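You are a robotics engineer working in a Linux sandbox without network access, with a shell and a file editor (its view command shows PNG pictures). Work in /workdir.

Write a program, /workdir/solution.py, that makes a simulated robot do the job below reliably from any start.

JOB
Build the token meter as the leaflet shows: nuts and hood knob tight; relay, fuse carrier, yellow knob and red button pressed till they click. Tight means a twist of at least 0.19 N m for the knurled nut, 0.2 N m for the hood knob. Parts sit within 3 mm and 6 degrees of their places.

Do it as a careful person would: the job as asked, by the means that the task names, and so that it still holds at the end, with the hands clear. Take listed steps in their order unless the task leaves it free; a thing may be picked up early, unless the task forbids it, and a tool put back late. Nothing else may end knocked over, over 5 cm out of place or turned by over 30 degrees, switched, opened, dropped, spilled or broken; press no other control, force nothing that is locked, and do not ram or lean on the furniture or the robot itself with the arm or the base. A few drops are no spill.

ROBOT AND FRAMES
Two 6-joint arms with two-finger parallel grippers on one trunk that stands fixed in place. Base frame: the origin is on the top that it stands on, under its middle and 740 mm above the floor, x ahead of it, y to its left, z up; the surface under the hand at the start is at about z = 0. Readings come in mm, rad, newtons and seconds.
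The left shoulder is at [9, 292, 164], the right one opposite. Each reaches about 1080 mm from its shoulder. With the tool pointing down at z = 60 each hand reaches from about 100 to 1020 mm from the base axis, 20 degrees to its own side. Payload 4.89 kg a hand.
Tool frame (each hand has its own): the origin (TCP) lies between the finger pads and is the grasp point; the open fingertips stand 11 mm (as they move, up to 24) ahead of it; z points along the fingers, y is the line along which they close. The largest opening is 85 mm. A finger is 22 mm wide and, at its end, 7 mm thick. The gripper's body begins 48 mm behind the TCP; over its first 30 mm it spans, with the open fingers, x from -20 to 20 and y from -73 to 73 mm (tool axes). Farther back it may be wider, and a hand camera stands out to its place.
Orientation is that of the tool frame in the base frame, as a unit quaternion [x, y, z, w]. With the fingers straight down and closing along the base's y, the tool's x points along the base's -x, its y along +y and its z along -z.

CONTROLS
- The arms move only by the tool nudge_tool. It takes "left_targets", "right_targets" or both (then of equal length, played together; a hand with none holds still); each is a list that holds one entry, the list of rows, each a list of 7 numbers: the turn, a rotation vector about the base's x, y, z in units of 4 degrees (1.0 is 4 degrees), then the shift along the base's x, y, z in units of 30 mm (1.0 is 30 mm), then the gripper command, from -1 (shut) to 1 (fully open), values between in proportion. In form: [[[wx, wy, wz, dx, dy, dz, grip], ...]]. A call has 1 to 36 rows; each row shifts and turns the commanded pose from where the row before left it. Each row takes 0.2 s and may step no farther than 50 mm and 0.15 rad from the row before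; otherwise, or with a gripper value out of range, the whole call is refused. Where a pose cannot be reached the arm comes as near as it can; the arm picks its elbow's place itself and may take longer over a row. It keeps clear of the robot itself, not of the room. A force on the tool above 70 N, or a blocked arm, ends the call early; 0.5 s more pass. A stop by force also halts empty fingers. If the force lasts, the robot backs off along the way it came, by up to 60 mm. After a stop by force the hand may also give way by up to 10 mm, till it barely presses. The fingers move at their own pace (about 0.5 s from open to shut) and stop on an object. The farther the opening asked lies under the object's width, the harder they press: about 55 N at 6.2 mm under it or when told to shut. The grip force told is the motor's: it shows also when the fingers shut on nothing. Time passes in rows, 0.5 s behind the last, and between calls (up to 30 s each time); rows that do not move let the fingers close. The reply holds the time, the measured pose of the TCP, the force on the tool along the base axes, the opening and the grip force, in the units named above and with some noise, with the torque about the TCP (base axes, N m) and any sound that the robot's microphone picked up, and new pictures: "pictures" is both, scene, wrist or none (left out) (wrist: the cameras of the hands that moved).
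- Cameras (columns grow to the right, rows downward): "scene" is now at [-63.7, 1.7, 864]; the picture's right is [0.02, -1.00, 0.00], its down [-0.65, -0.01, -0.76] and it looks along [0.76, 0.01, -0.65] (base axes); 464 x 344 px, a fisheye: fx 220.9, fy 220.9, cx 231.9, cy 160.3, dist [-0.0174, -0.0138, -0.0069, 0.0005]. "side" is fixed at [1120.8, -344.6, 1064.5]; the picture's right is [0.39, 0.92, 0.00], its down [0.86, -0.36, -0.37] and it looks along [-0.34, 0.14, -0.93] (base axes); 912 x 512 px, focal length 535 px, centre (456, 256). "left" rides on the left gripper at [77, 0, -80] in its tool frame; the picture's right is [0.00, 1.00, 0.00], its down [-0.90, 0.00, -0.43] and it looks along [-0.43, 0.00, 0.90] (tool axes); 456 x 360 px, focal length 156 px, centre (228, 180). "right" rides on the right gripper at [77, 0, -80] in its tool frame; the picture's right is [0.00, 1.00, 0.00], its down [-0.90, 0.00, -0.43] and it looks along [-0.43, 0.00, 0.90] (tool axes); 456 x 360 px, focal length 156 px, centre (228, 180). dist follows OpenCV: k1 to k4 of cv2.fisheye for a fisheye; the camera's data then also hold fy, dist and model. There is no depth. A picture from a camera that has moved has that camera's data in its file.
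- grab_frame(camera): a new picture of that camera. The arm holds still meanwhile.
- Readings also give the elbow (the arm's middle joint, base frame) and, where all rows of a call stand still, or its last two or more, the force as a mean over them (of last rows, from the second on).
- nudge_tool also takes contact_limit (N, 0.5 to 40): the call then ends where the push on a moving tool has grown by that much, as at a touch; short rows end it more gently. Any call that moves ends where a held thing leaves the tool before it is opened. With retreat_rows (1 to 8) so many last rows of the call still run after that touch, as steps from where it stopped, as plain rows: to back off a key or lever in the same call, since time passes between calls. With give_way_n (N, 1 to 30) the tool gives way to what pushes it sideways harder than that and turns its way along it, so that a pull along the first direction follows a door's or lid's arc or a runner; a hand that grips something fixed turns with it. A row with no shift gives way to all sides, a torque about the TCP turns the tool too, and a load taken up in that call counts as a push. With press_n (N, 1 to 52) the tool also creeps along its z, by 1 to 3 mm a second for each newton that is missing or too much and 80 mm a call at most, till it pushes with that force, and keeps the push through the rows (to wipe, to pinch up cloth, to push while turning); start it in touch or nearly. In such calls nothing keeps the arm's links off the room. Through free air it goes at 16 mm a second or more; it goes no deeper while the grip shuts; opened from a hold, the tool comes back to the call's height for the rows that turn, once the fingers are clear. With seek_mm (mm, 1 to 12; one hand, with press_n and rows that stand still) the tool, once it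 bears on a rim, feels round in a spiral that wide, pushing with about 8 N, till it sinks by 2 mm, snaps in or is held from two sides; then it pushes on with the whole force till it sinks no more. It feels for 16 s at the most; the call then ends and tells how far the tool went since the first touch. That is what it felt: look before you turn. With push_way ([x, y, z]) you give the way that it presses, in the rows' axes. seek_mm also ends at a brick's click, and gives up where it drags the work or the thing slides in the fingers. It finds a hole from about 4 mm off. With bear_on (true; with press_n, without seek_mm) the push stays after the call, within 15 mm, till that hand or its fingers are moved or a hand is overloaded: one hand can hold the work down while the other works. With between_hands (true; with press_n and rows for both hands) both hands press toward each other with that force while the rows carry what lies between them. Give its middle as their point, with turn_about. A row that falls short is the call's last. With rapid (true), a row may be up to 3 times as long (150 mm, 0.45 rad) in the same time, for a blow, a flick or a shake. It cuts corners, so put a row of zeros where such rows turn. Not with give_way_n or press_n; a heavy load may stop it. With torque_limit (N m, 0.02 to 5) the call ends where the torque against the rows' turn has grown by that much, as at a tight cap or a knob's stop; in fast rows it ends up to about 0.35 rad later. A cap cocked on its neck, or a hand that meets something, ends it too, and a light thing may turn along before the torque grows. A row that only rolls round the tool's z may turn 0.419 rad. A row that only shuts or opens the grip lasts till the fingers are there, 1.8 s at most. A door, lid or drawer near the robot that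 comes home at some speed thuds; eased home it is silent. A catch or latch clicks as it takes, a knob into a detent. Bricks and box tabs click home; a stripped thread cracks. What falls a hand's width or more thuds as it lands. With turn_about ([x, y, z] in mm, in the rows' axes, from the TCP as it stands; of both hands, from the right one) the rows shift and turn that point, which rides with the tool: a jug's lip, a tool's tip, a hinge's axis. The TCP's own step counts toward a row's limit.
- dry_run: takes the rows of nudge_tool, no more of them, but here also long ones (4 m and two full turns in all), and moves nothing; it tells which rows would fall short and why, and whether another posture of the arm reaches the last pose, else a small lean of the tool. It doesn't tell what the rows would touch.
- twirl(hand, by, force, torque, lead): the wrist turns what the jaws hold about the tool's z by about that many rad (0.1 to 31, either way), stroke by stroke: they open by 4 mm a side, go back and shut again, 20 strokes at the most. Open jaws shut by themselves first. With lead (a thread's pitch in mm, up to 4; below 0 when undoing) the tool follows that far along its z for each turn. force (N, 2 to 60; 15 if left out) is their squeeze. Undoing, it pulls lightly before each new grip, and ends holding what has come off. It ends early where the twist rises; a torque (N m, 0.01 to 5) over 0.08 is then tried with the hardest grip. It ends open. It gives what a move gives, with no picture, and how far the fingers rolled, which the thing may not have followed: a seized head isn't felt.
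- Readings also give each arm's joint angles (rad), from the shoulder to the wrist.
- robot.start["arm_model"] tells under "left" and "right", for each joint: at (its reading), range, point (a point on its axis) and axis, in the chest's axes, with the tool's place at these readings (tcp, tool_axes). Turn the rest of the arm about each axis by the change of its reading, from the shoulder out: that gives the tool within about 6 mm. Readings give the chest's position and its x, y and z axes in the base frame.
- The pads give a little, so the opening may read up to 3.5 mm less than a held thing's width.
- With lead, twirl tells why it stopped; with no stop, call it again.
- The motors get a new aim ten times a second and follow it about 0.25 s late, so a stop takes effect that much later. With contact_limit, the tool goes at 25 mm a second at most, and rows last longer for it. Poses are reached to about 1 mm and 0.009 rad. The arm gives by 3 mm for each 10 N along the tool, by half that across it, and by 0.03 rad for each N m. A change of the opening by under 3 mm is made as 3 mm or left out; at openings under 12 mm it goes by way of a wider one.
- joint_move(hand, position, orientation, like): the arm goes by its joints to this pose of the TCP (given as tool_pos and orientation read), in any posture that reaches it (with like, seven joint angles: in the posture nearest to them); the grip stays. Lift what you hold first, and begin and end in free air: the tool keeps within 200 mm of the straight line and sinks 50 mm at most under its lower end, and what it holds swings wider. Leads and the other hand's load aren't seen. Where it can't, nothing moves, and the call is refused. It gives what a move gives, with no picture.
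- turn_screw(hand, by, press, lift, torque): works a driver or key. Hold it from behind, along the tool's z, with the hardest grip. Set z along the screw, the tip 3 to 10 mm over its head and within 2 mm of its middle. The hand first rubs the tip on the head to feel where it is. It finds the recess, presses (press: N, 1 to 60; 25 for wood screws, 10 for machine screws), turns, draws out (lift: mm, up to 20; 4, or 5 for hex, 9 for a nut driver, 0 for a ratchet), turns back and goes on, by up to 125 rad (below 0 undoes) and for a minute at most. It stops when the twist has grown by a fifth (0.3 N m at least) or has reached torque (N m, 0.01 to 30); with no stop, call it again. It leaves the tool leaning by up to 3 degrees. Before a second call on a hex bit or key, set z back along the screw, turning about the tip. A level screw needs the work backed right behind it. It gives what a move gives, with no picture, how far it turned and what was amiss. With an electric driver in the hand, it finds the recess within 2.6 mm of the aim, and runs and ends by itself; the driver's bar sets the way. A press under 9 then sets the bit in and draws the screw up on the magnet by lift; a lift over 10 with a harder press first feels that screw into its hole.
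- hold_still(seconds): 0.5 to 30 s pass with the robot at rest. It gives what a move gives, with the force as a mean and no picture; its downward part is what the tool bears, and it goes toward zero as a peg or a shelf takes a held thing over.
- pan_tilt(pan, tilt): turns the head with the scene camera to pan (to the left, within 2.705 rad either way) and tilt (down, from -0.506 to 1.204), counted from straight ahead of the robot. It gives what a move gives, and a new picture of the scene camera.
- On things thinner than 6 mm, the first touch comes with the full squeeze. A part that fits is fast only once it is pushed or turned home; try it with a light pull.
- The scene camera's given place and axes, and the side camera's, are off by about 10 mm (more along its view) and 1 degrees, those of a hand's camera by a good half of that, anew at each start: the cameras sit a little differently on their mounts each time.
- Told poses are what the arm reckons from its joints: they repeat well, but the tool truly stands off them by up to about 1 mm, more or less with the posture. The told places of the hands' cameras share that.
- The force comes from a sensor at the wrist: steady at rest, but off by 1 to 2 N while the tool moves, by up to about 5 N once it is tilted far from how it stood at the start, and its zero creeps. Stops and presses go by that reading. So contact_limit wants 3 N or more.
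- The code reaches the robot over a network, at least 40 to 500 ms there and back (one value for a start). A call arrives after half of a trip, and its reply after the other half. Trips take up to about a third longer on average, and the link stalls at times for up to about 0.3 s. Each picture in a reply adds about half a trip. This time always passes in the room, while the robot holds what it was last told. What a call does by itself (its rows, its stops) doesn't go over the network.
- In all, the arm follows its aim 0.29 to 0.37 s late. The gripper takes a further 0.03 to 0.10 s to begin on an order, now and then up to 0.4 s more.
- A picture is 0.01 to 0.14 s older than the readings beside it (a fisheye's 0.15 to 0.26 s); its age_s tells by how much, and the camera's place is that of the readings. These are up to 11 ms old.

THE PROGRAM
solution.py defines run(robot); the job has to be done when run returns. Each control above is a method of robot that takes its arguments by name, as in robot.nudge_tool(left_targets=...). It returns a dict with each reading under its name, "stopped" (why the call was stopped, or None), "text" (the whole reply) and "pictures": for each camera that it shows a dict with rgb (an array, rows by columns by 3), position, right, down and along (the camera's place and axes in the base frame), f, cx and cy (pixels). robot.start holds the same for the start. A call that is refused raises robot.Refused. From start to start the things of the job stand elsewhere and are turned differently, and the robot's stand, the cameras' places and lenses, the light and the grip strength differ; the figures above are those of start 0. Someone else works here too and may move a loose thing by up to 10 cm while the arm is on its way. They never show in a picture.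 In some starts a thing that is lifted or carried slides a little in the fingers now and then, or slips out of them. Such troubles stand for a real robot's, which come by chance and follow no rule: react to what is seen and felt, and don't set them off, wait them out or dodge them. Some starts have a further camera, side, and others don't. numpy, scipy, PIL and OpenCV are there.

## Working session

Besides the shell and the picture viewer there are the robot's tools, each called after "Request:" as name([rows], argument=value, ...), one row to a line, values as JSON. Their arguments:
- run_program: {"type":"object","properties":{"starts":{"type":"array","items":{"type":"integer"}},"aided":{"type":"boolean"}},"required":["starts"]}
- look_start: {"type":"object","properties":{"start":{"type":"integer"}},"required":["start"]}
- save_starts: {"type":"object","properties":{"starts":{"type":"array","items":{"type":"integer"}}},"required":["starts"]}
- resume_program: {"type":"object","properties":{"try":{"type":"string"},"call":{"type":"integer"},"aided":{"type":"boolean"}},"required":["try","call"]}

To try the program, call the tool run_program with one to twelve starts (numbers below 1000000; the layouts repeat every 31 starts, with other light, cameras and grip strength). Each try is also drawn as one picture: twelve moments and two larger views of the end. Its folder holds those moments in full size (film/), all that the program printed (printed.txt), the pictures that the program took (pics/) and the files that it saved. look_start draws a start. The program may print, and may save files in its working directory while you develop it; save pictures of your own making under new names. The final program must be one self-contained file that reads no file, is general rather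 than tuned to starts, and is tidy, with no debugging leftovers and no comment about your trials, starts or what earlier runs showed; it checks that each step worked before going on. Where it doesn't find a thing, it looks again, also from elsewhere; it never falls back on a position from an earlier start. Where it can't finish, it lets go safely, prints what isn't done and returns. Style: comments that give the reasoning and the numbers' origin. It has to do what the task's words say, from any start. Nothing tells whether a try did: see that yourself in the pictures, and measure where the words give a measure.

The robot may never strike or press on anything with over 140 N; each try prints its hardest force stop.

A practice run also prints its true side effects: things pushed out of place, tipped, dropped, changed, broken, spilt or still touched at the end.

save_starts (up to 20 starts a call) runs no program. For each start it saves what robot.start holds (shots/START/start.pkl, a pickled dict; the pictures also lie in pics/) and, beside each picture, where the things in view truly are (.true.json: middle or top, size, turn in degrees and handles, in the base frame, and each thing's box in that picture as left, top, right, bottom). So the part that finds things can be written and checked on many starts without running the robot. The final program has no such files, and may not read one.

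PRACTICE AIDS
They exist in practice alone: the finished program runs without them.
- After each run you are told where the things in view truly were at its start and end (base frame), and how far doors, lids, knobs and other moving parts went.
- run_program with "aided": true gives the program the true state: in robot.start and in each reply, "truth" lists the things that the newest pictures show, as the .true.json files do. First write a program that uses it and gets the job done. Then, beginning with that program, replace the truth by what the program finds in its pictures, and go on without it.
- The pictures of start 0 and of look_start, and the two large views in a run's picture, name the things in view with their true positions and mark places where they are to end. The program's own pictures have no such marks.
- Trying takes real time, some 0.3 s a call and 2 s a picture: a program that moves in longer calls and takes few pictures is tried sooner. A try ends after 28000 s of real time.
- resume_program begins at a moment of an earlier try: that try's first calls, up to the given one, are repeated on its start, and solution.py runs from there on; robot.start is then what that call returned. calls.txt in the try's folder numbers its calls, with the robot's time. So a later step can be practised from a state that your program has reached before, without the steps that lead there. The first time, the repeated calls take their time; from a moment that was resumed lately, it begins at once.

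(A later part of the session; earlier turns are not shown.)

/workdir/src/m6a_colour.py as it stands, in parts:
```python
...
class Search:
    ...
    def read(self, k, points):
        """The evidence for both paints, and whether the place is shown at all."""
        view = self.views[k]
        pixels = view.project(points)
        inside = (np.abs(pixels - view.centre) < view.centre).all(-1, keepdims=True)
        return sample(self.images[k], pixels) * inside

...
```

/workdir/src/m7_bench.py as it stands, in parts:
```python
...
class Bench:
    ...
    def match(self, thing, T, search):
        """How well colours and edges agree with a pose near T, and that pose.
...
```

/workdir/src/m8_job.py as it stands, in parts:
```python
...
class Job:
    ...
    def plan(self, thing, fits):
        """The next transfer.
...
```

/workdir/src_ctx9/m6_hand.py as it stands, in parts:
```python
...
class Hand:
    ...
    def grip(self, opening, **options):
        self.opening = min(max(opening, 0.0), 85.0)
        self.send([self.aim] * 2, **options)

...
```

View /workdir/runs/023_start129/film.png

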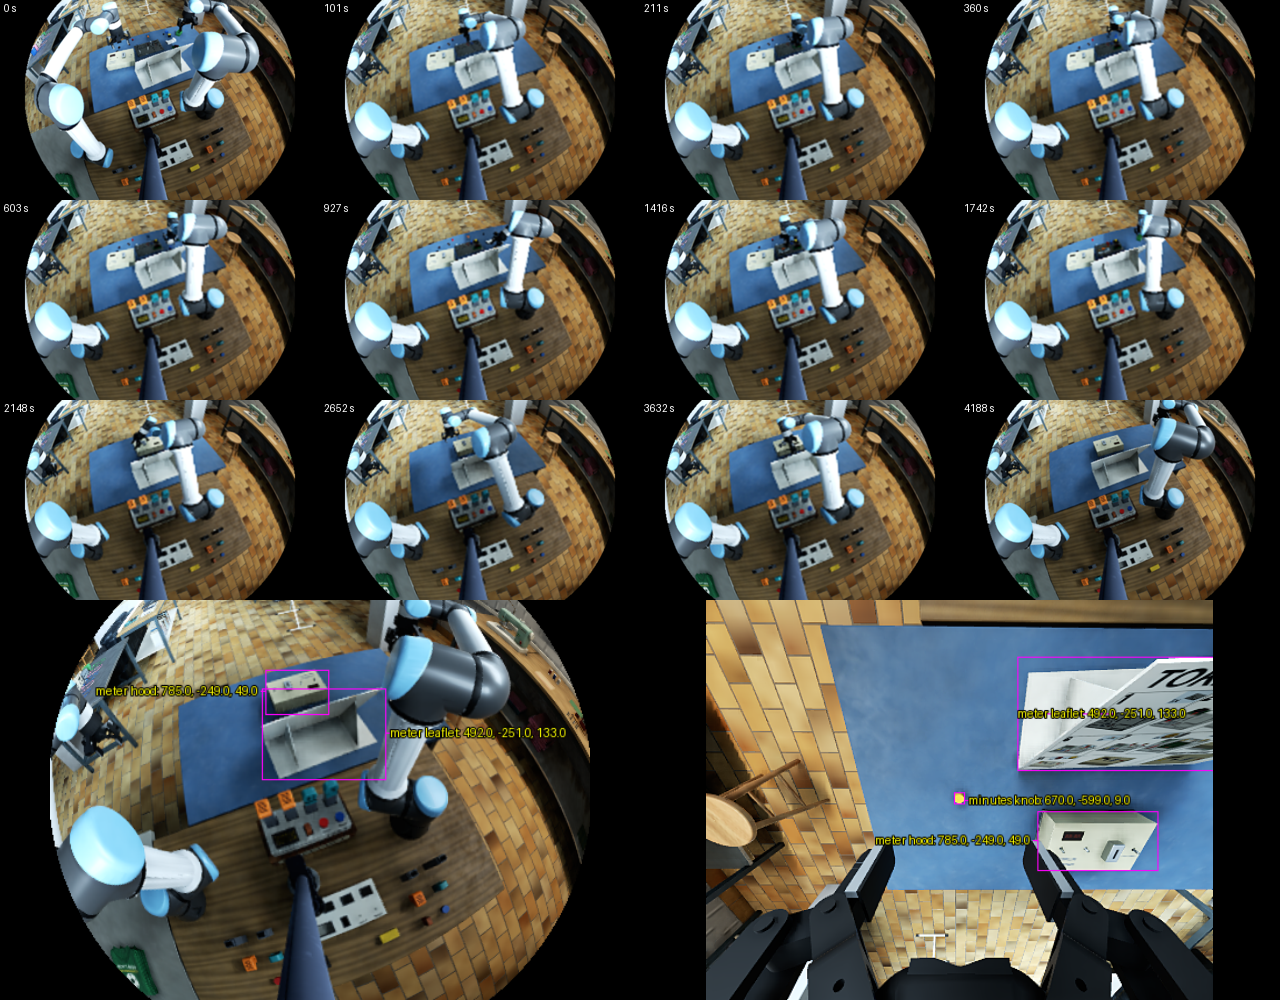

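```bash
cd /workdir/dev && cat > sl2.py <<'E'
import re,glob,numpy as np,sys
for f in sorted(glob.glob('/workdir/runs/0[2-9]*/log.txt')):
    run=f.split('/')[-2]
    if run[:3]<sys.argv[1]: continue
    L=open(f).read().splitlines(); plan=grip=last=None
    for i,l in enumerate(L):
        m=re.match(r'\[(\d+)\] plan (\D+?) (right|left) (\d+) \S+ (\w+) [^\[]*\[([^\]]*)\]',l)
        if m: plan=m
        m=re.match(r'\[(\d+)\]\s+nudge (\w) (\d+) (.*?)t ([\d.]+) \[([^\]]*)\].*gap ([\d.]+) ([\d.]+)',l)
        if m:
            if float(m[8])>30 and (not last or float(last[8])<30): grip=m
            last=m
        if 'TROUBLE the part slipped' in l:
            p=np.array(last[6].split(','),float); g=np.array(grip[6].split(','),float); res='?'
            for k in L[i:]:
                m=re.match(r'\[(\d+)\] identify (\D+) (-?[\d.]+) \[([^\]]*)\] \[([^\]]*)\]',k)
                if m and float(m[3])>1.1: q=np.array(m[4].split(),float); res=f'went {np.hypot(*(q[:2]-p[:2])):4.0f} z{q[2]:.0f} up {m[5]}'; break
                if 'not found' in k: res='LOST'; break
            print(run[:3],run[-3:],f'{last[1]:>4} {plan[2][-9:]:>9} {last[2]} lean {plan[4]:>2} dt {float(last[5])-float(grip[5]):4.1f} rise {p[2]-g[2]:4.0f} carried {np.hypot(*(p-g)[:2]):4.0f}',res)
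E
python3 sl2.py 020; grep -n "resync\|blocked" ../runs/023_start129/log.txt | cut -c1-110 | head -30; awk '/nudge/ {if (match($0,/F \[[^]]*\]/)) {split(substr($0,RSTART+3,RLENGTH-4),a,","); if (a[1]^2+a[2]^2>16 && $0 !~ /_limit/) print}}' ../runs/023_start129/log.txt | cut -c1-150 | head
```

```text
020 103  396 urled nut l lean  0 dt  3.1 rise   40 carried    0 ?
020 104   89     relay r lean 45 dt  5.4 rise   56 carried   24 ?
020 104  108     relay r lean 45 dt  4.4 rise   15 carried   46 ?
020 104  154     relay r lean  0 dt  4.8 rise   51 carried   63 ?
020 105   43 ansformer r lean  0 dt  7.7 rise   36 carried  111 ?
020 106   64 mer board r lean  0 dt  4.3 rise   80 carried   21 LOST
020 108  342 auge rail r lean  0 dt  2.6 rise   41 carried    0 LOST
020 108  848 auge rail r lean  0 dt  5.2 rise   57 carried  125 LOST
021 110  203 e carrier r lean 45 dt  6.3 rise   50 carried   40 went   83 z0 up 1. 0. 0.
021 110  320 e carrier r lean  0 dt  1.9 rise   27 carried    0 went    0 z-0 up 0. 0. 1.
021 111  111 ansformer r lean  0 dt  6.6 rise  109 carried  128 went  141 z-1 up  0.  0. -1.
021 111 1061 urled nut l lean  5 dt  2.4 rise   40 carried    0 went   56 z-0 up  0.  0. -1.
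021 113   28 ansformer r lean  0 dt  2.4 rise   40 carried    0 went   32 z-0 up 0. 0. 1.
021 113  532 auge rail r lean  1 dt  3.7 rise   80 carried    1 went   10 z-0 up 0. 0. 1.
021 113  715 urled nut r lean 20 dt  4.2 rise   51 carried   45 went   33 z3 up 0. 0. 1.
021 113  864  cash cup r lean  0 dt  2.1 rise   34 carried    0 went    1 z-0 up 0. 0. 1.
021 113 1013      hood l lean  0 dt  6.9 rise   52 carried   36 went   37 z-1 up 0. 0. 1.
021 114   29 ansformer r lean  0 dt  2.6 rise   39 carried    1 went    0 z-0 up 0. 0. 1.
021 114   52 ansformer r lean  0 dt  4.3 rise   50 carried   23 went   21 z-0 up 0. 0. 1.
021 114  382 e carrier r lean 45 dt  6.0 rise   35 carried    4 went   73 z0 up -1.  0.  0.
021 114  415 e carrier r lean  0 dt  5.6 rise   79 carried   61 went  104 z0 up -1.  0.  0.
021 114  505 e carrier r lean 45 dt  8.5 rise   55 carried   43 went   84 z0 up  0. -1.  0.
021 114  707 ken track r lean  0 dt  5.3 rise  110 carried   27 went   28 z-0 up 0. 0. 1.
022 118   63 llow knob r lean 45 dt  2.3 rise   34 carried    0 went   14 z0 up  0.  0. -1.
023 120   38 ansformer r lean 15 dt  1.9 rise   31 carried    0 went    4 z-0 up 0. 0. 1.
023 120  501 urled nut l lean 25 dt  5.0 rise   51 carried  113 went   25 z-0 up 0. 0. 1.
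023 123   31 ansformer r lean  0 dt  7.7 rise   49 carried  155 went  145 z0 up -1.  0.  0.
023 123  320 e carrier r lean 45 dt  5.7 rise   35 carried    1 went   38 z4 up -1.  0.  0.
023 124  271 auge rail r lean  0 dt  3.1 rise   40 carried    0 went   21 z-0 up 0. 0. 1.
023 129  715 hood knob r lean  0 dt  4.4 rise  109 carried   39 went  120 z0 up -1.  0.  0.
023 129  740 hood knob l lean 45 dt  5.1 rise   49 carried   17 LOST
023 130   47 ansformer r lean  0 dt  5.2 rise   51 carried  153 went   42 z0 up -1.  0.  0.
023 130  791 ed button l lean  0 dt  6.2 rise   71 carried  271 went  161 z-4 up 0. 0. 1.
023 130  872      hood l lean  0 dt  6.9 rise   50 carried   73 went   49 z-4 up 0. 0. 1.
844:[523] resync (np.float64(5.736854934532437), 39.84789026342121)
979:[615] resync (np.float64(2.4286890672376673), 36.82048156053729)
1129:[715] resync (np.float64(320.6196507651722), 80.3034705525767)
1166:[740] resync (np.float64(57.50079358555562), 143.69452589254436)
1178:[748] resync (np.float64(8.190649785565826), 0.19847820387380408)
1358:[853] resync (np.float64(8.902260768646748), 0.6524344184936168)
1593:[991] resync (np.float64(9.016094341450193), 0.23968499509727256)
1721:[1066] resync (np.float64(8.474896735189828), 0.4724704243488032)
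1796:[1111] resync (np.float64(8.450924305785511), 0.4606054433104546)
1870:[1154] resync (np.float64(8.636790084798218), 0.2799389335910054)
[125]     nudge r 3  t 394.9 [826.9, -294.8, 51.3] F [-3.7, -2.7, 8.7] gap 20.0 64.7  
[126]     nudge r 3  t 396.2 [826.9, -294.9, 51.3] F [-5.0, -3.0, 14.8] gap 20.0 64.5  
[127]     nudge r 3  t 397.5 [827.0, -294.9, 51.2] F [-4.3, -4.0, 20.0] gap 20.0 64.3  
[196]     nudge r 3  t 632.2 [825.9, -295.2, 58.7] F [-4.3, 1.2, 7.9] gap 20.0 64.0  
[197]     nudge r 3  t 633.5 [825.9, -295.0, 57.8] F [-5.5, 1.2, 11.8] gap 20.0 64.0  
[198]     nudge r 3  t 634.9 [826.1, -295.1, 57.4] F [-6.9, 1.1, 16.9] gap 20.0 64.6  
[199]     nudge r 3  t 636.2 [826.0, -295.1, 55.2] F [-7.7, 1.8, 17.2] gap 20.0 64.3  
[200]     nudge r 3  t 637.6 [825.9, -295.2, 51.9] F [-7.7, 1.2, 17.8] gap 20.0 64.2  ['heard: snap']
[252]     nudge r 3  t 769.9 [827.1, -257.9, 48.3] F [-7.0, 0.8, 21.0] gap 12.1 64.4  
[321]     nudge r 3  t 995.8 [827.2, -258.1, 52.9] F [-5.4, -0.3, 21.3] gap 12.1 64.6  
```

```bash
cd /workdir/dev && for s in 123 130; do echo "== $s"; grep "TROUBLE\|\] plan\|identify\|SEATED" ../runs/023_start$s/log.txt | grep -B3 -A1 "met something\|stopped in\|go into" | grep -v "^--" | sed -E 's/ +/ /g' | cut -c1-135; done
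```

```text
== 123
[518] plan knurled nut right 0 24.8 True 10.0 [614.31 -10.73 -0. -0. -0. 0. ] [ 756.29 -235.58 36.43 0.01 0.01 90.32]
[594] plan knurled nut right 10 24.8 False 10.0 [ 915.98 -146.35 -0.01 -0. -0. 15.01] [820. -70. 0. 0. 0. 90.]
[608] plan knurled nut right 0 24.8 True 10.0 [821.3 -71.34 -0.01 -0. -0. 90.01] [ 740.05 -155.88 36.59 0.01 0.01 90.31]
[615] TROUBLE the fingers met something over the knurled nut
[629] identify knurled nut 0.35 [806.74 -63.38 9.2 -0.22 0.01 175.28] [-1. 0. 0.]
[664] identify knurled nut 0.62 [853.05 17.5 38.53 -2.16 -6.4 -37.28] [-1. 0. 0.]
[678] identify knurled nut 1.61 [830.23 -74.42 0.12 -0. 0. -74.95] [0. 0. 1.]
[678] plan knurled nut right 0 24.8 True 10.0 [830.23 -74.42 0.12 -0. 0. -74.95] [ 740.51 -155.7 36.01 0.01 0.01 90.12]
[686] TROUBLE the fingers met something over the knurled nut
[700] identify knurled nut 0.55 [ 743.31 -79.9 41.98 -39.39 -19.49 -122.41] [-1. 0. 0.]
[705] identify knurled nut 2.05 [830.28 -74.56 0.15 0. 0. 35.36] [0. 0. 1.]
[705] plan knurled nut right 0 24.8 True 10.0 [830.28 -74.56 0.15 0. 0. 35.36] [ 740.54 -155.68 36.01 0.01 0.01 90.06]
[713] TROUBLE the fingers met something over the knurled nut
[727] identify knurled nut 0.35 [753.18 -85.03 0.01 -0. 0. 141.03] [-1. 0. 0.]
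[737] identify knurled nut 0.24 [807.82 -46.43 10.71 18.58 26.55 -68.21] [ 0. 0. -1.]
[750] identify knurled nut 1.77 [830.17 -74.32 0.16 0. -0. 0.03] [0. 0. 1.]
[750] plan knurled nut right 0 24.8 True 10.0 [830.17 -74.32 0.16 0. -0. 0.03] [ 741.09 -155.37 36. 0.01 0.01 89.82]
[757] TROUBLE the fingers met something over the knurled nut
[771] identify knurled nut 0.38 [756.28 -97.07 11.85 -20.06 32.99 60.34] [ 0. 0. -1.]
[776] identify knurled nut 0.44 [ 727.96 -65.71 0. -0. -0. -127.32] [-1. 0. 0.]
[781] identify knurled nut 1.47 [830.09 -74.48 0.02 0. 0. 159.11] [0. 0. 1.]
[781] plan knurled nut right 0 24.8 True 10.0 [830.09 -74.48 0.02 0. 0. 159.11] [ 741.13 -155.35 36. -0. 0.01 -0.25]
[788] TROUBLE the fingers met something over the knurled nut
[802] identify knurled nut 0.35 [816.85 -80.12 2.93 -35.23 12.23 138. ] [-1. 0. 0.]
[979] plan red button right 5 18 False 10.0 [886.69 -86. -0. 0. -0. -8.99] [820. -70. 0. 0. 0. 90.]
[1001] identify red button 1.3 [ 830.78 -63.6 0.09 0. 0. -141.89] [-1. 0. 0.]
[1001] plan red button right 0 18.0 False 10.0 [ 837.86 -58.04 9.09 105.31 36.37 -105.31] [670. -61. 9. 69.28 69.28 -69.28]
[1009] TROUBLE the fingers met something over the red button
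[1023] identify red button 1.49 [ 831.04 -63.64 0.22 0. 0. -142.37] [-1. 0. 0.]
[1023] plan red button right 0 18.0 False 10.0 [ 838.17 -58.15 9.22 105.61 35.99 -105.61] [670. -61. 9. 69.28 69.28 -69.28]
[1029] TROUBLE the fingers met something over the red button
[1043] identify red button 1.5 [ 831.02 -63.5 0.62 2.14 0.75 -141.61] [-1. 0. 0.]
[1043] plan red button right 2 18.0 False 10.0 [ 837.86 -58.09 9.89 106.92 37.21 -103.73] [670. -61. 9. 69.28 69.28 -69.28]
[1053] TROUBLE stopped in row 2 (right hand): the force on the tool passed its limit at 72 N (the readings are from after the stop); th
[1069] identify red button 1.87 [645.93 -78.71 0.06 0. -0. 106.62] [0. 0. 1.]
== 130
[312] identify fuse carrier 1.76 [ 913.98 -282.79 1.31 0. -0. -119.64] [ 0. 0. -1.]
[312] plan fuse carrier right 45 24.0 False 10.0 [ 913.98 -282.79 31.31 -90.49 155.6 -0. ] [ 812.5 -412.99 6. -90.73 -52.38 -90.73]
[327] plan fuse carrier right 38 24.0 False 10.0 [ 813.32 -417.77 6. -90.68 -52.43 -90.68] [ 910. -280. 0. -0. -0. -120.]
[333] TROUBLE the fingers met something over the fuse carrier
[347] identify fuse carrier 1.95 [ 819.84 -404.81 1.21 -1.16 1.8 60.25] [-1. 0. 0.]
[347] plan fuse carrier right 40 24.0 False 10.0 [ 812.5 -417.64 7.74 -48.02 82.6 46.21] [ 910. -280. 0. 0. 0. 60.]
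[354] TROUBLE the fingers met something over the fuse carrier
[368] identify fuse carrier 1.97 [ 820.12 -404.8 1.57 -1.57 1.6 60.22] [1. 0. 0.]
[368] plan fuse carrier right 2 24.0 False 10.0 [ 812.73 -417.6 8.11 -92.37 -54.14 -89.56] [ 917.5 -267.01 6. 46.72 -80.93 46.72]
[384] plan fuse carrier right 38 24.0 False 10.0 [ 919.49 -274.74 6. 47.24 -80.72 47.24] [ 910. -280. 0. -0. -0. -120.]
[392] TROUBLE the fingers met something over the fuse carrier
[406] identify fuse carrier 1.87 [ 910.1 -288.2 2.03 1.45 1.09 -119.09] [-1. 0. 0.]
[406] plan fuse carrier right 39 24.0 False 10.0 [ 917.33 -275.24 8.42 91.44 53.94 -89.24] [ 910. -280. 0. 0. 0. 60.]
[412] TROUBLE the fingers met something over the fuse carrier
[426] identify fuse carrier 2.02 [ 910.74 -287.39 1.69 1.5 -1.65 -119.58] [-1. 0. 0.]
[908] plan hood right 0 30 True 10.0 [758.58 78.23 -0.8 -0. 0. 179.93] [ 785.68 -150.38 8.01 -0.01 -0. 90.64]
[928] plan hood knob right 0 26.6 True 10.0 [643.29 -87.9 -0. 0. -0. -5.99] [ 785.95 -175.38 69.01 -0.01 -0.01 45.64]
[996] plan red button right 0 18 True 10.0 [ 670.16 -258.1 -0. 0. -0. 16.51] [787.17 -50.87 71.02 -0.01 -0. 90.67]
[1106] TROUBLE the red button does not go into its seat
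[1120] identify red button 1.51 [ 669.6 -258.57 0.68 0.74 -2.01 89.4 ] [ 0. 0. -1.]
```

```bash
cd /workdir && ls && wc -l src/*.py && ls dev && cat dev/lg.sh && ls tries 2>/dev/null | tail -30
```

```text
build.py
dev
pics
runs
shots
solution.py
src
src_ctx3
src_ctx4
src_ctx5
src_ctx6
src_ctx8
src_ctx9
start0
summ.py
   100 src/m1_geometry.py
   230 src/m2_parts.py
   174 src/m3_edges.py
   190 src/m4_planning.py
   271 src/m5_grasps.py
   132 src/m6_hand.py
   228 src/m6a_colour.py
   259 src/m7_bench.py
   516 src/m8_job.py
  2100 total
aided.py
ba.py
base.py
bv.py
bv2.py
c1.py
c2.py
cache_0.pkl
cache_1.pkl
cache_10.pkl
cache_11.pkl
cache_2.pkl
cache_3.pkl
cache_4.pkl
cache_5.pkl
cache_6.pkl
cache_7.pkl
cache_8.pkl
cache_9.pkl
cam.py
cases.py
col.py
col2.py
colours.pkl
crops.py
cv.py
d1.py
d2.py
d3.py
d4.py
d5.py
d5.sh
dimfit.py
drop.py
e1.py
e2.py
e3.py
e4.py
e5.py
e6.py
e7.py
e8.py
ed.py
f_fing.py
f_parts.py
f_plate.py
f_plate2.py
flip.py
hooks.py
hooks2.py
id1.py
id2.py
kin.py
l1.py
l2.py
ld.py
lg.sh
lib.py
mkstate.py
mkworld.py
mont.py
mv.py
mv2.py
opt.py
pa.py
plate_d.pkl
plate_d2.pkl
plates.pkl
plates.py
r1.py
reach.py
rp.py
rp2.py
rp3.py
rp4.py
rp5.py
rp6.py
s16.py
sl2.py
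slips.py
st.py
state.py
surv.py
sv.py
t1.py
t2.py
t3.py
t4.py
truth.py
v1.py
v2.py
vis0.py
vw.py
world.txt
x1.py
x2.py
x3.py
x4.py
x5.py
x6.py
x7.py
#!/bin/bash
# lg.sh RUN from to [all]: compact log between two calls
awk -v a=$2 -v b=$3 '{n=substr($1,2,length($1)-2)+0; if ($1 ~ /^\[[0-9]+\]$/ && n>=a && n<=b) print}' /workdir/runs/$1/log.txt | if [ -z "$4" ]; then grep -v '^\[[0-9]*\]     '; else cat; fi | sed -E "s/nudge //; s/contact_limit/cl/; s/'pictures': 'wrist'/pic/; s/torque_limit/tl/; s/np.float64\(([^)]*)\)/\1/g; s/the force on the tool changed by as much as was asked/TOUCH/; s/ +/ /g" | cut -c1-170
```

```bash
cd /workdir && cat src/m7_bench.py
```

```text
# ---------------------------------------------------------------- what stands where

AREA = ((450, 1030), (-850, 450))   # the mat in x and y, wherever the robot stands along it
SURE = 0.9                          # a match this good is the part; see Bench.match
# Yaws that the colours alone hardly tell apart; the edges do.
LIKE_TURNS = {**dict.fromkeys(BLOCKS, (0, 90)), COVER: (0, -12, 12, -24, 24),
              **dict.fromkeys((LEAFLET, PLATE, BOARD, TRACK, HOOD), (0, 180))}


def as_seen(view, step, T):
    """The pose that looks to the view as T would look to its camera moved by that step."""
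    return view.camera @ inv(nudged(view.camera, step)) @ T


def calibrate_on_fingers(hand, views):
    """Finds how the camera sits on the hand from where it sees the pads."""
    def fit(mount, spread, reaches):
        hand.mount = mount
        step, share = align(lambda x: [(view, pad_edges(view.gap), as_seen(view, x, view.tool), ())
                                       for view in views], spread, reaches)
        return share, nudged(mount, step)

    starts = itertools.product(range(-12, 13, 4), range(-12, 13, 4), range(-18, 19, 9))
    rough = max((fit(shift(*start), (8, 8, 12, 0.1, 0.1, 0.1), (6, 4, 2)) for start in starts),
                key=lambda found: found[0])
    share, hand.mount = fit(rough[1], (8, 8, 12, 0.6, 0.6, 0.6), (2, 1.5, 1.5))
    note('mount', hand.side, six(hand.mount), share)  #D


def around(point, reach=170):
    return [(at - reach, at + reach) for at in point[:2]]


class Bench:
    """The leaflet, the plate and the parts, as they were last seen."""

    def __init__(self):
        self.leaflet = self.plate = None
        self.things = []

    def fitted(self):
        return [thing for thing in self.things if thing.fitted]

    def loose(self):
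        return [thing for thing in self.things if not thing.fitted]

    def base_of(self, step):
        return next(thing for thing in self.fitted() if thing.kind is step.base)

    def room(self, *without, spare=0):
        """All that the arms keep clear of. Till the leaflet is found it may be anywhere."""
        leaflet = (self.leaflet.solids(spare) if self.leaflet
                   else [(np.eye(4), [box(700, 0, 740, 1600, 0, 275)])])
        return Solids([(np.eye(4), FURNITURE), *leaflet,
                       *(solid for t in self.things if t not in without for solid in t.solids())])

    def screens(self, view, thing, T):
        """What may hide the thing, if it stood in the pose T."""
        near = [t for t in self.things if t is not thing
                and apart(t.pose, T)[0] < 60 + max(t.kind.size) + max(thing.kind.size)]
        return [(view.tool, view.fingers), *((t.pose, t.kind.shape) for t in near)]

    def refine(self, thing, T, views, reaches):
        """Fits the thing's edges, starting from T. Returns its pose and the share of them found."""
        frame, rest = stance(thing.kind, T)
        if lies_flat(thing.kind, T):
            frame, spread = flat(*frame[:2, 3], yaw_of(frame)), (5, 5, 0.1, 0.01, 0.01, 5)
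        else:
            spread = (5, 5, 4, 12, 12, 12)
        screens = [self.screens(view, thing, T) for view in views]
        step, share = align(lambda x: [(view, thing.kind.shape, nudged(frame, x) @ rest, hiding)
                                       for view, hiding in zip(views, screens)], spread, reaches)
        return nudged(frame, step) @ rest, share

    def search(self, thing, views):
        """A search by colour in which the other things cannot be taken for this one."""
        others = [t for t in self.things if t is not thing]
        backdrop = [t for t in others if thing.lost and t.kind is not thing.kind]
        blanked = [t for t in (*others, self.leaflet) if t and t not in backdrop]
        return Search(thing.kind, views, blanked, backdrop)

    def match(self, thing, T, search):
        """How well colours and edges agree with a pose near T, and that pose.

        The contrast counts twice and the share of edges once. Shadows and other things seldom
        pass 0.8, while the part itself gives about 1.5.
        """
        # The colours place a large thing less exactly than a small one.
        wide = (20, 14, 9) if thing.kind is LEAFLET else ()
        T, share = self.refine(thing, T, search.views, (*wide, 5, 3, 2, 1.5))
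        return 2 * search.contrast(T)[0] + share, T

    def find(self, thing, views, area, ways):
        """The best match in the area for a thing that rests in one of these ways."""
        search, found = self.search(thing, views), [(0.0, thing.pose)]
        for T in search.level_poses(area, ways):
            frame, rest = stance(thing.kind, T)
            for yaw in LIKE_TURNS.get(thing.kind, (0,)):
                found.append(self.match(thing, frame @ turn('z', yaw) @ rest, search))
        note('find', thing.kind.name, sorted(round(f[0], 2) for f in found)[::-1][:4], six(max(found, key=lambda match: match[0])[1]))  #D
        return max(found, key=lambda match: match[0])

    def take_stock(self, kinds, views):
        """Finds these parts anew, the large ones first. Returns the score of the worst match.

        Parts of one colour pass for each other at a low score, so the good matches choose first.
        """
        self.things, worst = [], np.inf
        missing = sorted(kinds, key=lambda kind: -np.prod(kind.size))
        for enough in (1.4 * SURE, 0.7 * SURE):
            for kind in list(missing):
                thing = Thing(kind, np.eye(4))
                ways = [rests(kind)[k] for k in ((2, 0) if kind in BLOCKS else (0,))]
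                score, thing.pose = self.find(thing, views, AREA, ways)
                if score > enough:
                    thing.lost, worst = score < SURE, min(worst, score)
                    self.things.append(thing)
                    missing.remove(kind)
        return 0.0 if missing else worst

    def recognise(self, thing, views):
        """Finds a loose part that stands as it did, where it was or nearby."""
        score, T = self.match(thing, thing.pose, self.search(thing, views))
        note('recognise', thing.kind.name, score, change(thing.pose, T))  #D
        if score < 1.3 * SURE:
            other = self.find(thing, views, around(T[:3, 3]), [stance(thing.kind, T)[1]])
            if other[0] > score + 0.2:
                score, T = other
        if score > SURE:
            thing.pose = T
        return score > SURE

    def traces(self, thing, views, area):
        """Points at which a lost part may be: on the mat or on other things, and likely nearby."""
        size, room, at = thing.kind.size, self.room(thing), thing.middle()

        def chance(points):
            support = np.minimum(room.distance_to_points(points), points[:, 2])
            away = np.linalg.norm((points - at)[:, :2], axis=1)
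            return (support < min(size) + 6) / (1 + (away / 200) ** 2)

        return self.search(thing, views).leads(area, np.arange(4, 100, 8) + size[2] / 4, chance)

    def judge(self, thing, T, search):
        """Like match, but it tells one way up from another, whose outline may be much the same.

        Edges count against a pose if they cross what should be plain faces. So does reaching
        into the mat, while lying flat on it is a little likelier than any slant.
        """
        kind, views = thing.kind, search.views
        score, T = self.match(thing, self.refine(thing, T, views, (7, 5, 3))[0], search)
        stray, own = sum(view.stray_edges(kind.shape, T, self.screens(view, thing, T))
                         for view in views)
        sunk = max(-1.5 - apply(T, kind.shape.edges(np.zeros(3), 2)[0])[:, 2].min(), 0)
        DETAIL.append((score - stray / (own + 20) - 0.05 * sunk + 0.04 * lies_flat(kind, T), T, score, stray / (own + 20), search.contrast(T)[0], sunk))  #D
        return score - stray / (own + 20) - 0.05 * sunk + 0.04 * lies_flat(kind, T), T

    def hole_shade(self, thing, T, views):
        """How much darker a knob's hole, or the inside of the cup, is than the face round it.

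        A plain face stays under 0.25 and an opening passes 0.4, so an end that no view shows counts
        as 0.33.
        """
        circle, shades = np.array([turn('z', angle)[:3, 0] for angle in range(0, 360, 15)]), []
        rings = 1.8 * circle, 6.5 * circle
        if thing.kind is CUP:
            rim = np.array((39, 21, 0))
            T, rings = turned_over(CUP, T), (12 * circle, np.clip(50 * circle, -rim, rim))
        for view in views:
            facing = unit(apply(inv(T), view.camera[:3, 3]))[2] < -0.4
            if facing and view.shows(T[None, :3, 3], self.screens(view, thing, T)).all():
                middle, face = (sample(view.rgb, view.project(apply(T, ring))).mean(-1)
                                for ring in rings)
                shades.append(1 - (np.quantile(middle, 0.25) + 10) / (np.median(face) + 10))
        note('hole', np.array(shades))  #D
        return np.mean(shades or 0.33)

    def identify(self, thing, views, point):
        """Finds from close views how a lost part lies round the point. Returns score and pose."""
        kind, search, starts = thing.kind, self.search(thing, views), []
        rough = sorted(search.free_poses(point), key=lambda match: -match[0])
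        for T in [T for contrast, T in rough[:30] if contrast > rough[0][0] - 0.15]:
            frame, rest = stance(kind, unrolled(kind, T))
            starts.append(T)
            if frame[2, 3] < 7 and frame[2, 2] > 0.9:
                starts.append(flat(*apply(T, (0, 0, kind.size[2] / 2))[:2], yaw_of(frame)) @ rest)
        score, T = max((self.judge(thing, unrolled(kind, T), search) for T in starts),
                       key=lambda match: match[0])
        # Where the two ends look alike, the part is taken to point as it did.
        if kind in (*BLOCKS, MAGNET, RAIL) and T[:3, 2] @ thing.pose[:3, 2] < 0:
            T = turned_over(kind, T)
        if kind in (*KNOBS, CUP):
            T = max(T, turned_over(kind, T), key=lambda end: self.hole_shade(thing, end, views))
        note('identify', kind.name, score, six(stance(kind, unrolled(kind, T))[0]), stance(kind, unrolled(kind, T))[1][2, :3])  #D
        return score, unrolled(kind, T)

    def refresh(self, view, *known):
        """Looks for the other loose parts that are gone from where this view should show them."""
        for thing in self.loose():
            corners = np.array(list(itertools.product(*zip(*extent(thing.kind, thing.pose)))))
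            if (thing not in known and not thing.lost and apart(view.camera, thing.pose)[0] < 380
                    and view.shows(corners, [(view.tool, view.fingers)]).all()
                    and Search(thing.kind, [view]).contrast(thing.pose)[0] < 0.05):
                self.recognise(thing, [view])

    def close_meter(self):
        """What is under the hood can be forgotten."""
        self.things = [t for t in self.things if t.kind in (PLATE, HOOD) or not t.fitted]

    def move_meter(self, motion):
        for thing in self.fitted():
            thing.pose = motion @ thing.pose

    def measure_meter(self, views, reaches=(4, 2.5, 1.5, 1.5), camera=1e-3):
        """Fits the plate with all that is on it as one body. Returns whether it is there.

        The arm's reckoning is off by up to 1 mm, differently in each posture, so the meter is
        measured anew from where the hand is to work. With views from several sides the camera's
        place on the hand is corrected as well.
        """
        guides = [(view, t, self.screens(view, t, t.pose)) for view in views
                  for t in self.fitted() if t.kind in (PLATE, HOOD)]
        plate = self.plate.pose

        def motion(x):
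            return plate @ flat(*x[6:9], x[9] - plate[2, 3]) @ inv(plate)

        x, share = align(lambda x: [(view, t.kind.shape, as_seen(view, x[:6], motion(x) @ t.pose),
                                     hiding) for view, t, hiding in guides],
                         np.r_[camera * np.array((2, 2, 2, 0.4, 0.4, 0.4)), 2, 2, 1, 0.15], reaches)
        note('meter', x if camera > 0.1 else x[6:], share)  #D
        if share > 0.38:
            self.move_meter(motion(x))
            views[0].hand.mount = nudged(views[0].hand.mount, x[:6])
        return share > 0.38

    def measure_part(self, thing, view):
        """Fits one part of the meter by itself. Returns whether it is in its place."""
        T, screens = thing.pose, self.screens(view, thing, thing.pose)
        x, share = align(lambda x: [(view, thing.kind.shape, T @ flat(*x), screens)],
                         (2, 2, 2), (4, 3, 2, 1.5, 1.5))
        note('part', thing.kind.name, x, share)  #D
        there = share > 0.25 and math.hypot(*x[:2]) < 3.5
        if there:
            thing.pose = T @ flat(*x)
        return there

    def find_meter(self, views):
        """Searches for the meter round where it was, by its hood if that is on."""
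        guide = [t for t in self.fitted() if t.kind in (PLATE, HOOD)][-1]
        everything, self.things = self.things, self.loose()
        height = guide.pose[2, 3]
        T = self.find(guide, views, around(guide.pose[:3, 3], 250), [shift(z=height)])[1]
        self.things, motion = everything, flat(*T[:2, 3], yaw_of(T), height) @ inv(guide.pose)
        self.move_meter(motion)
        if not self.measure_meter(views, (9, 6, 4, 3, 2, 1.5)):
            self.move_meter(inv(motion))
```

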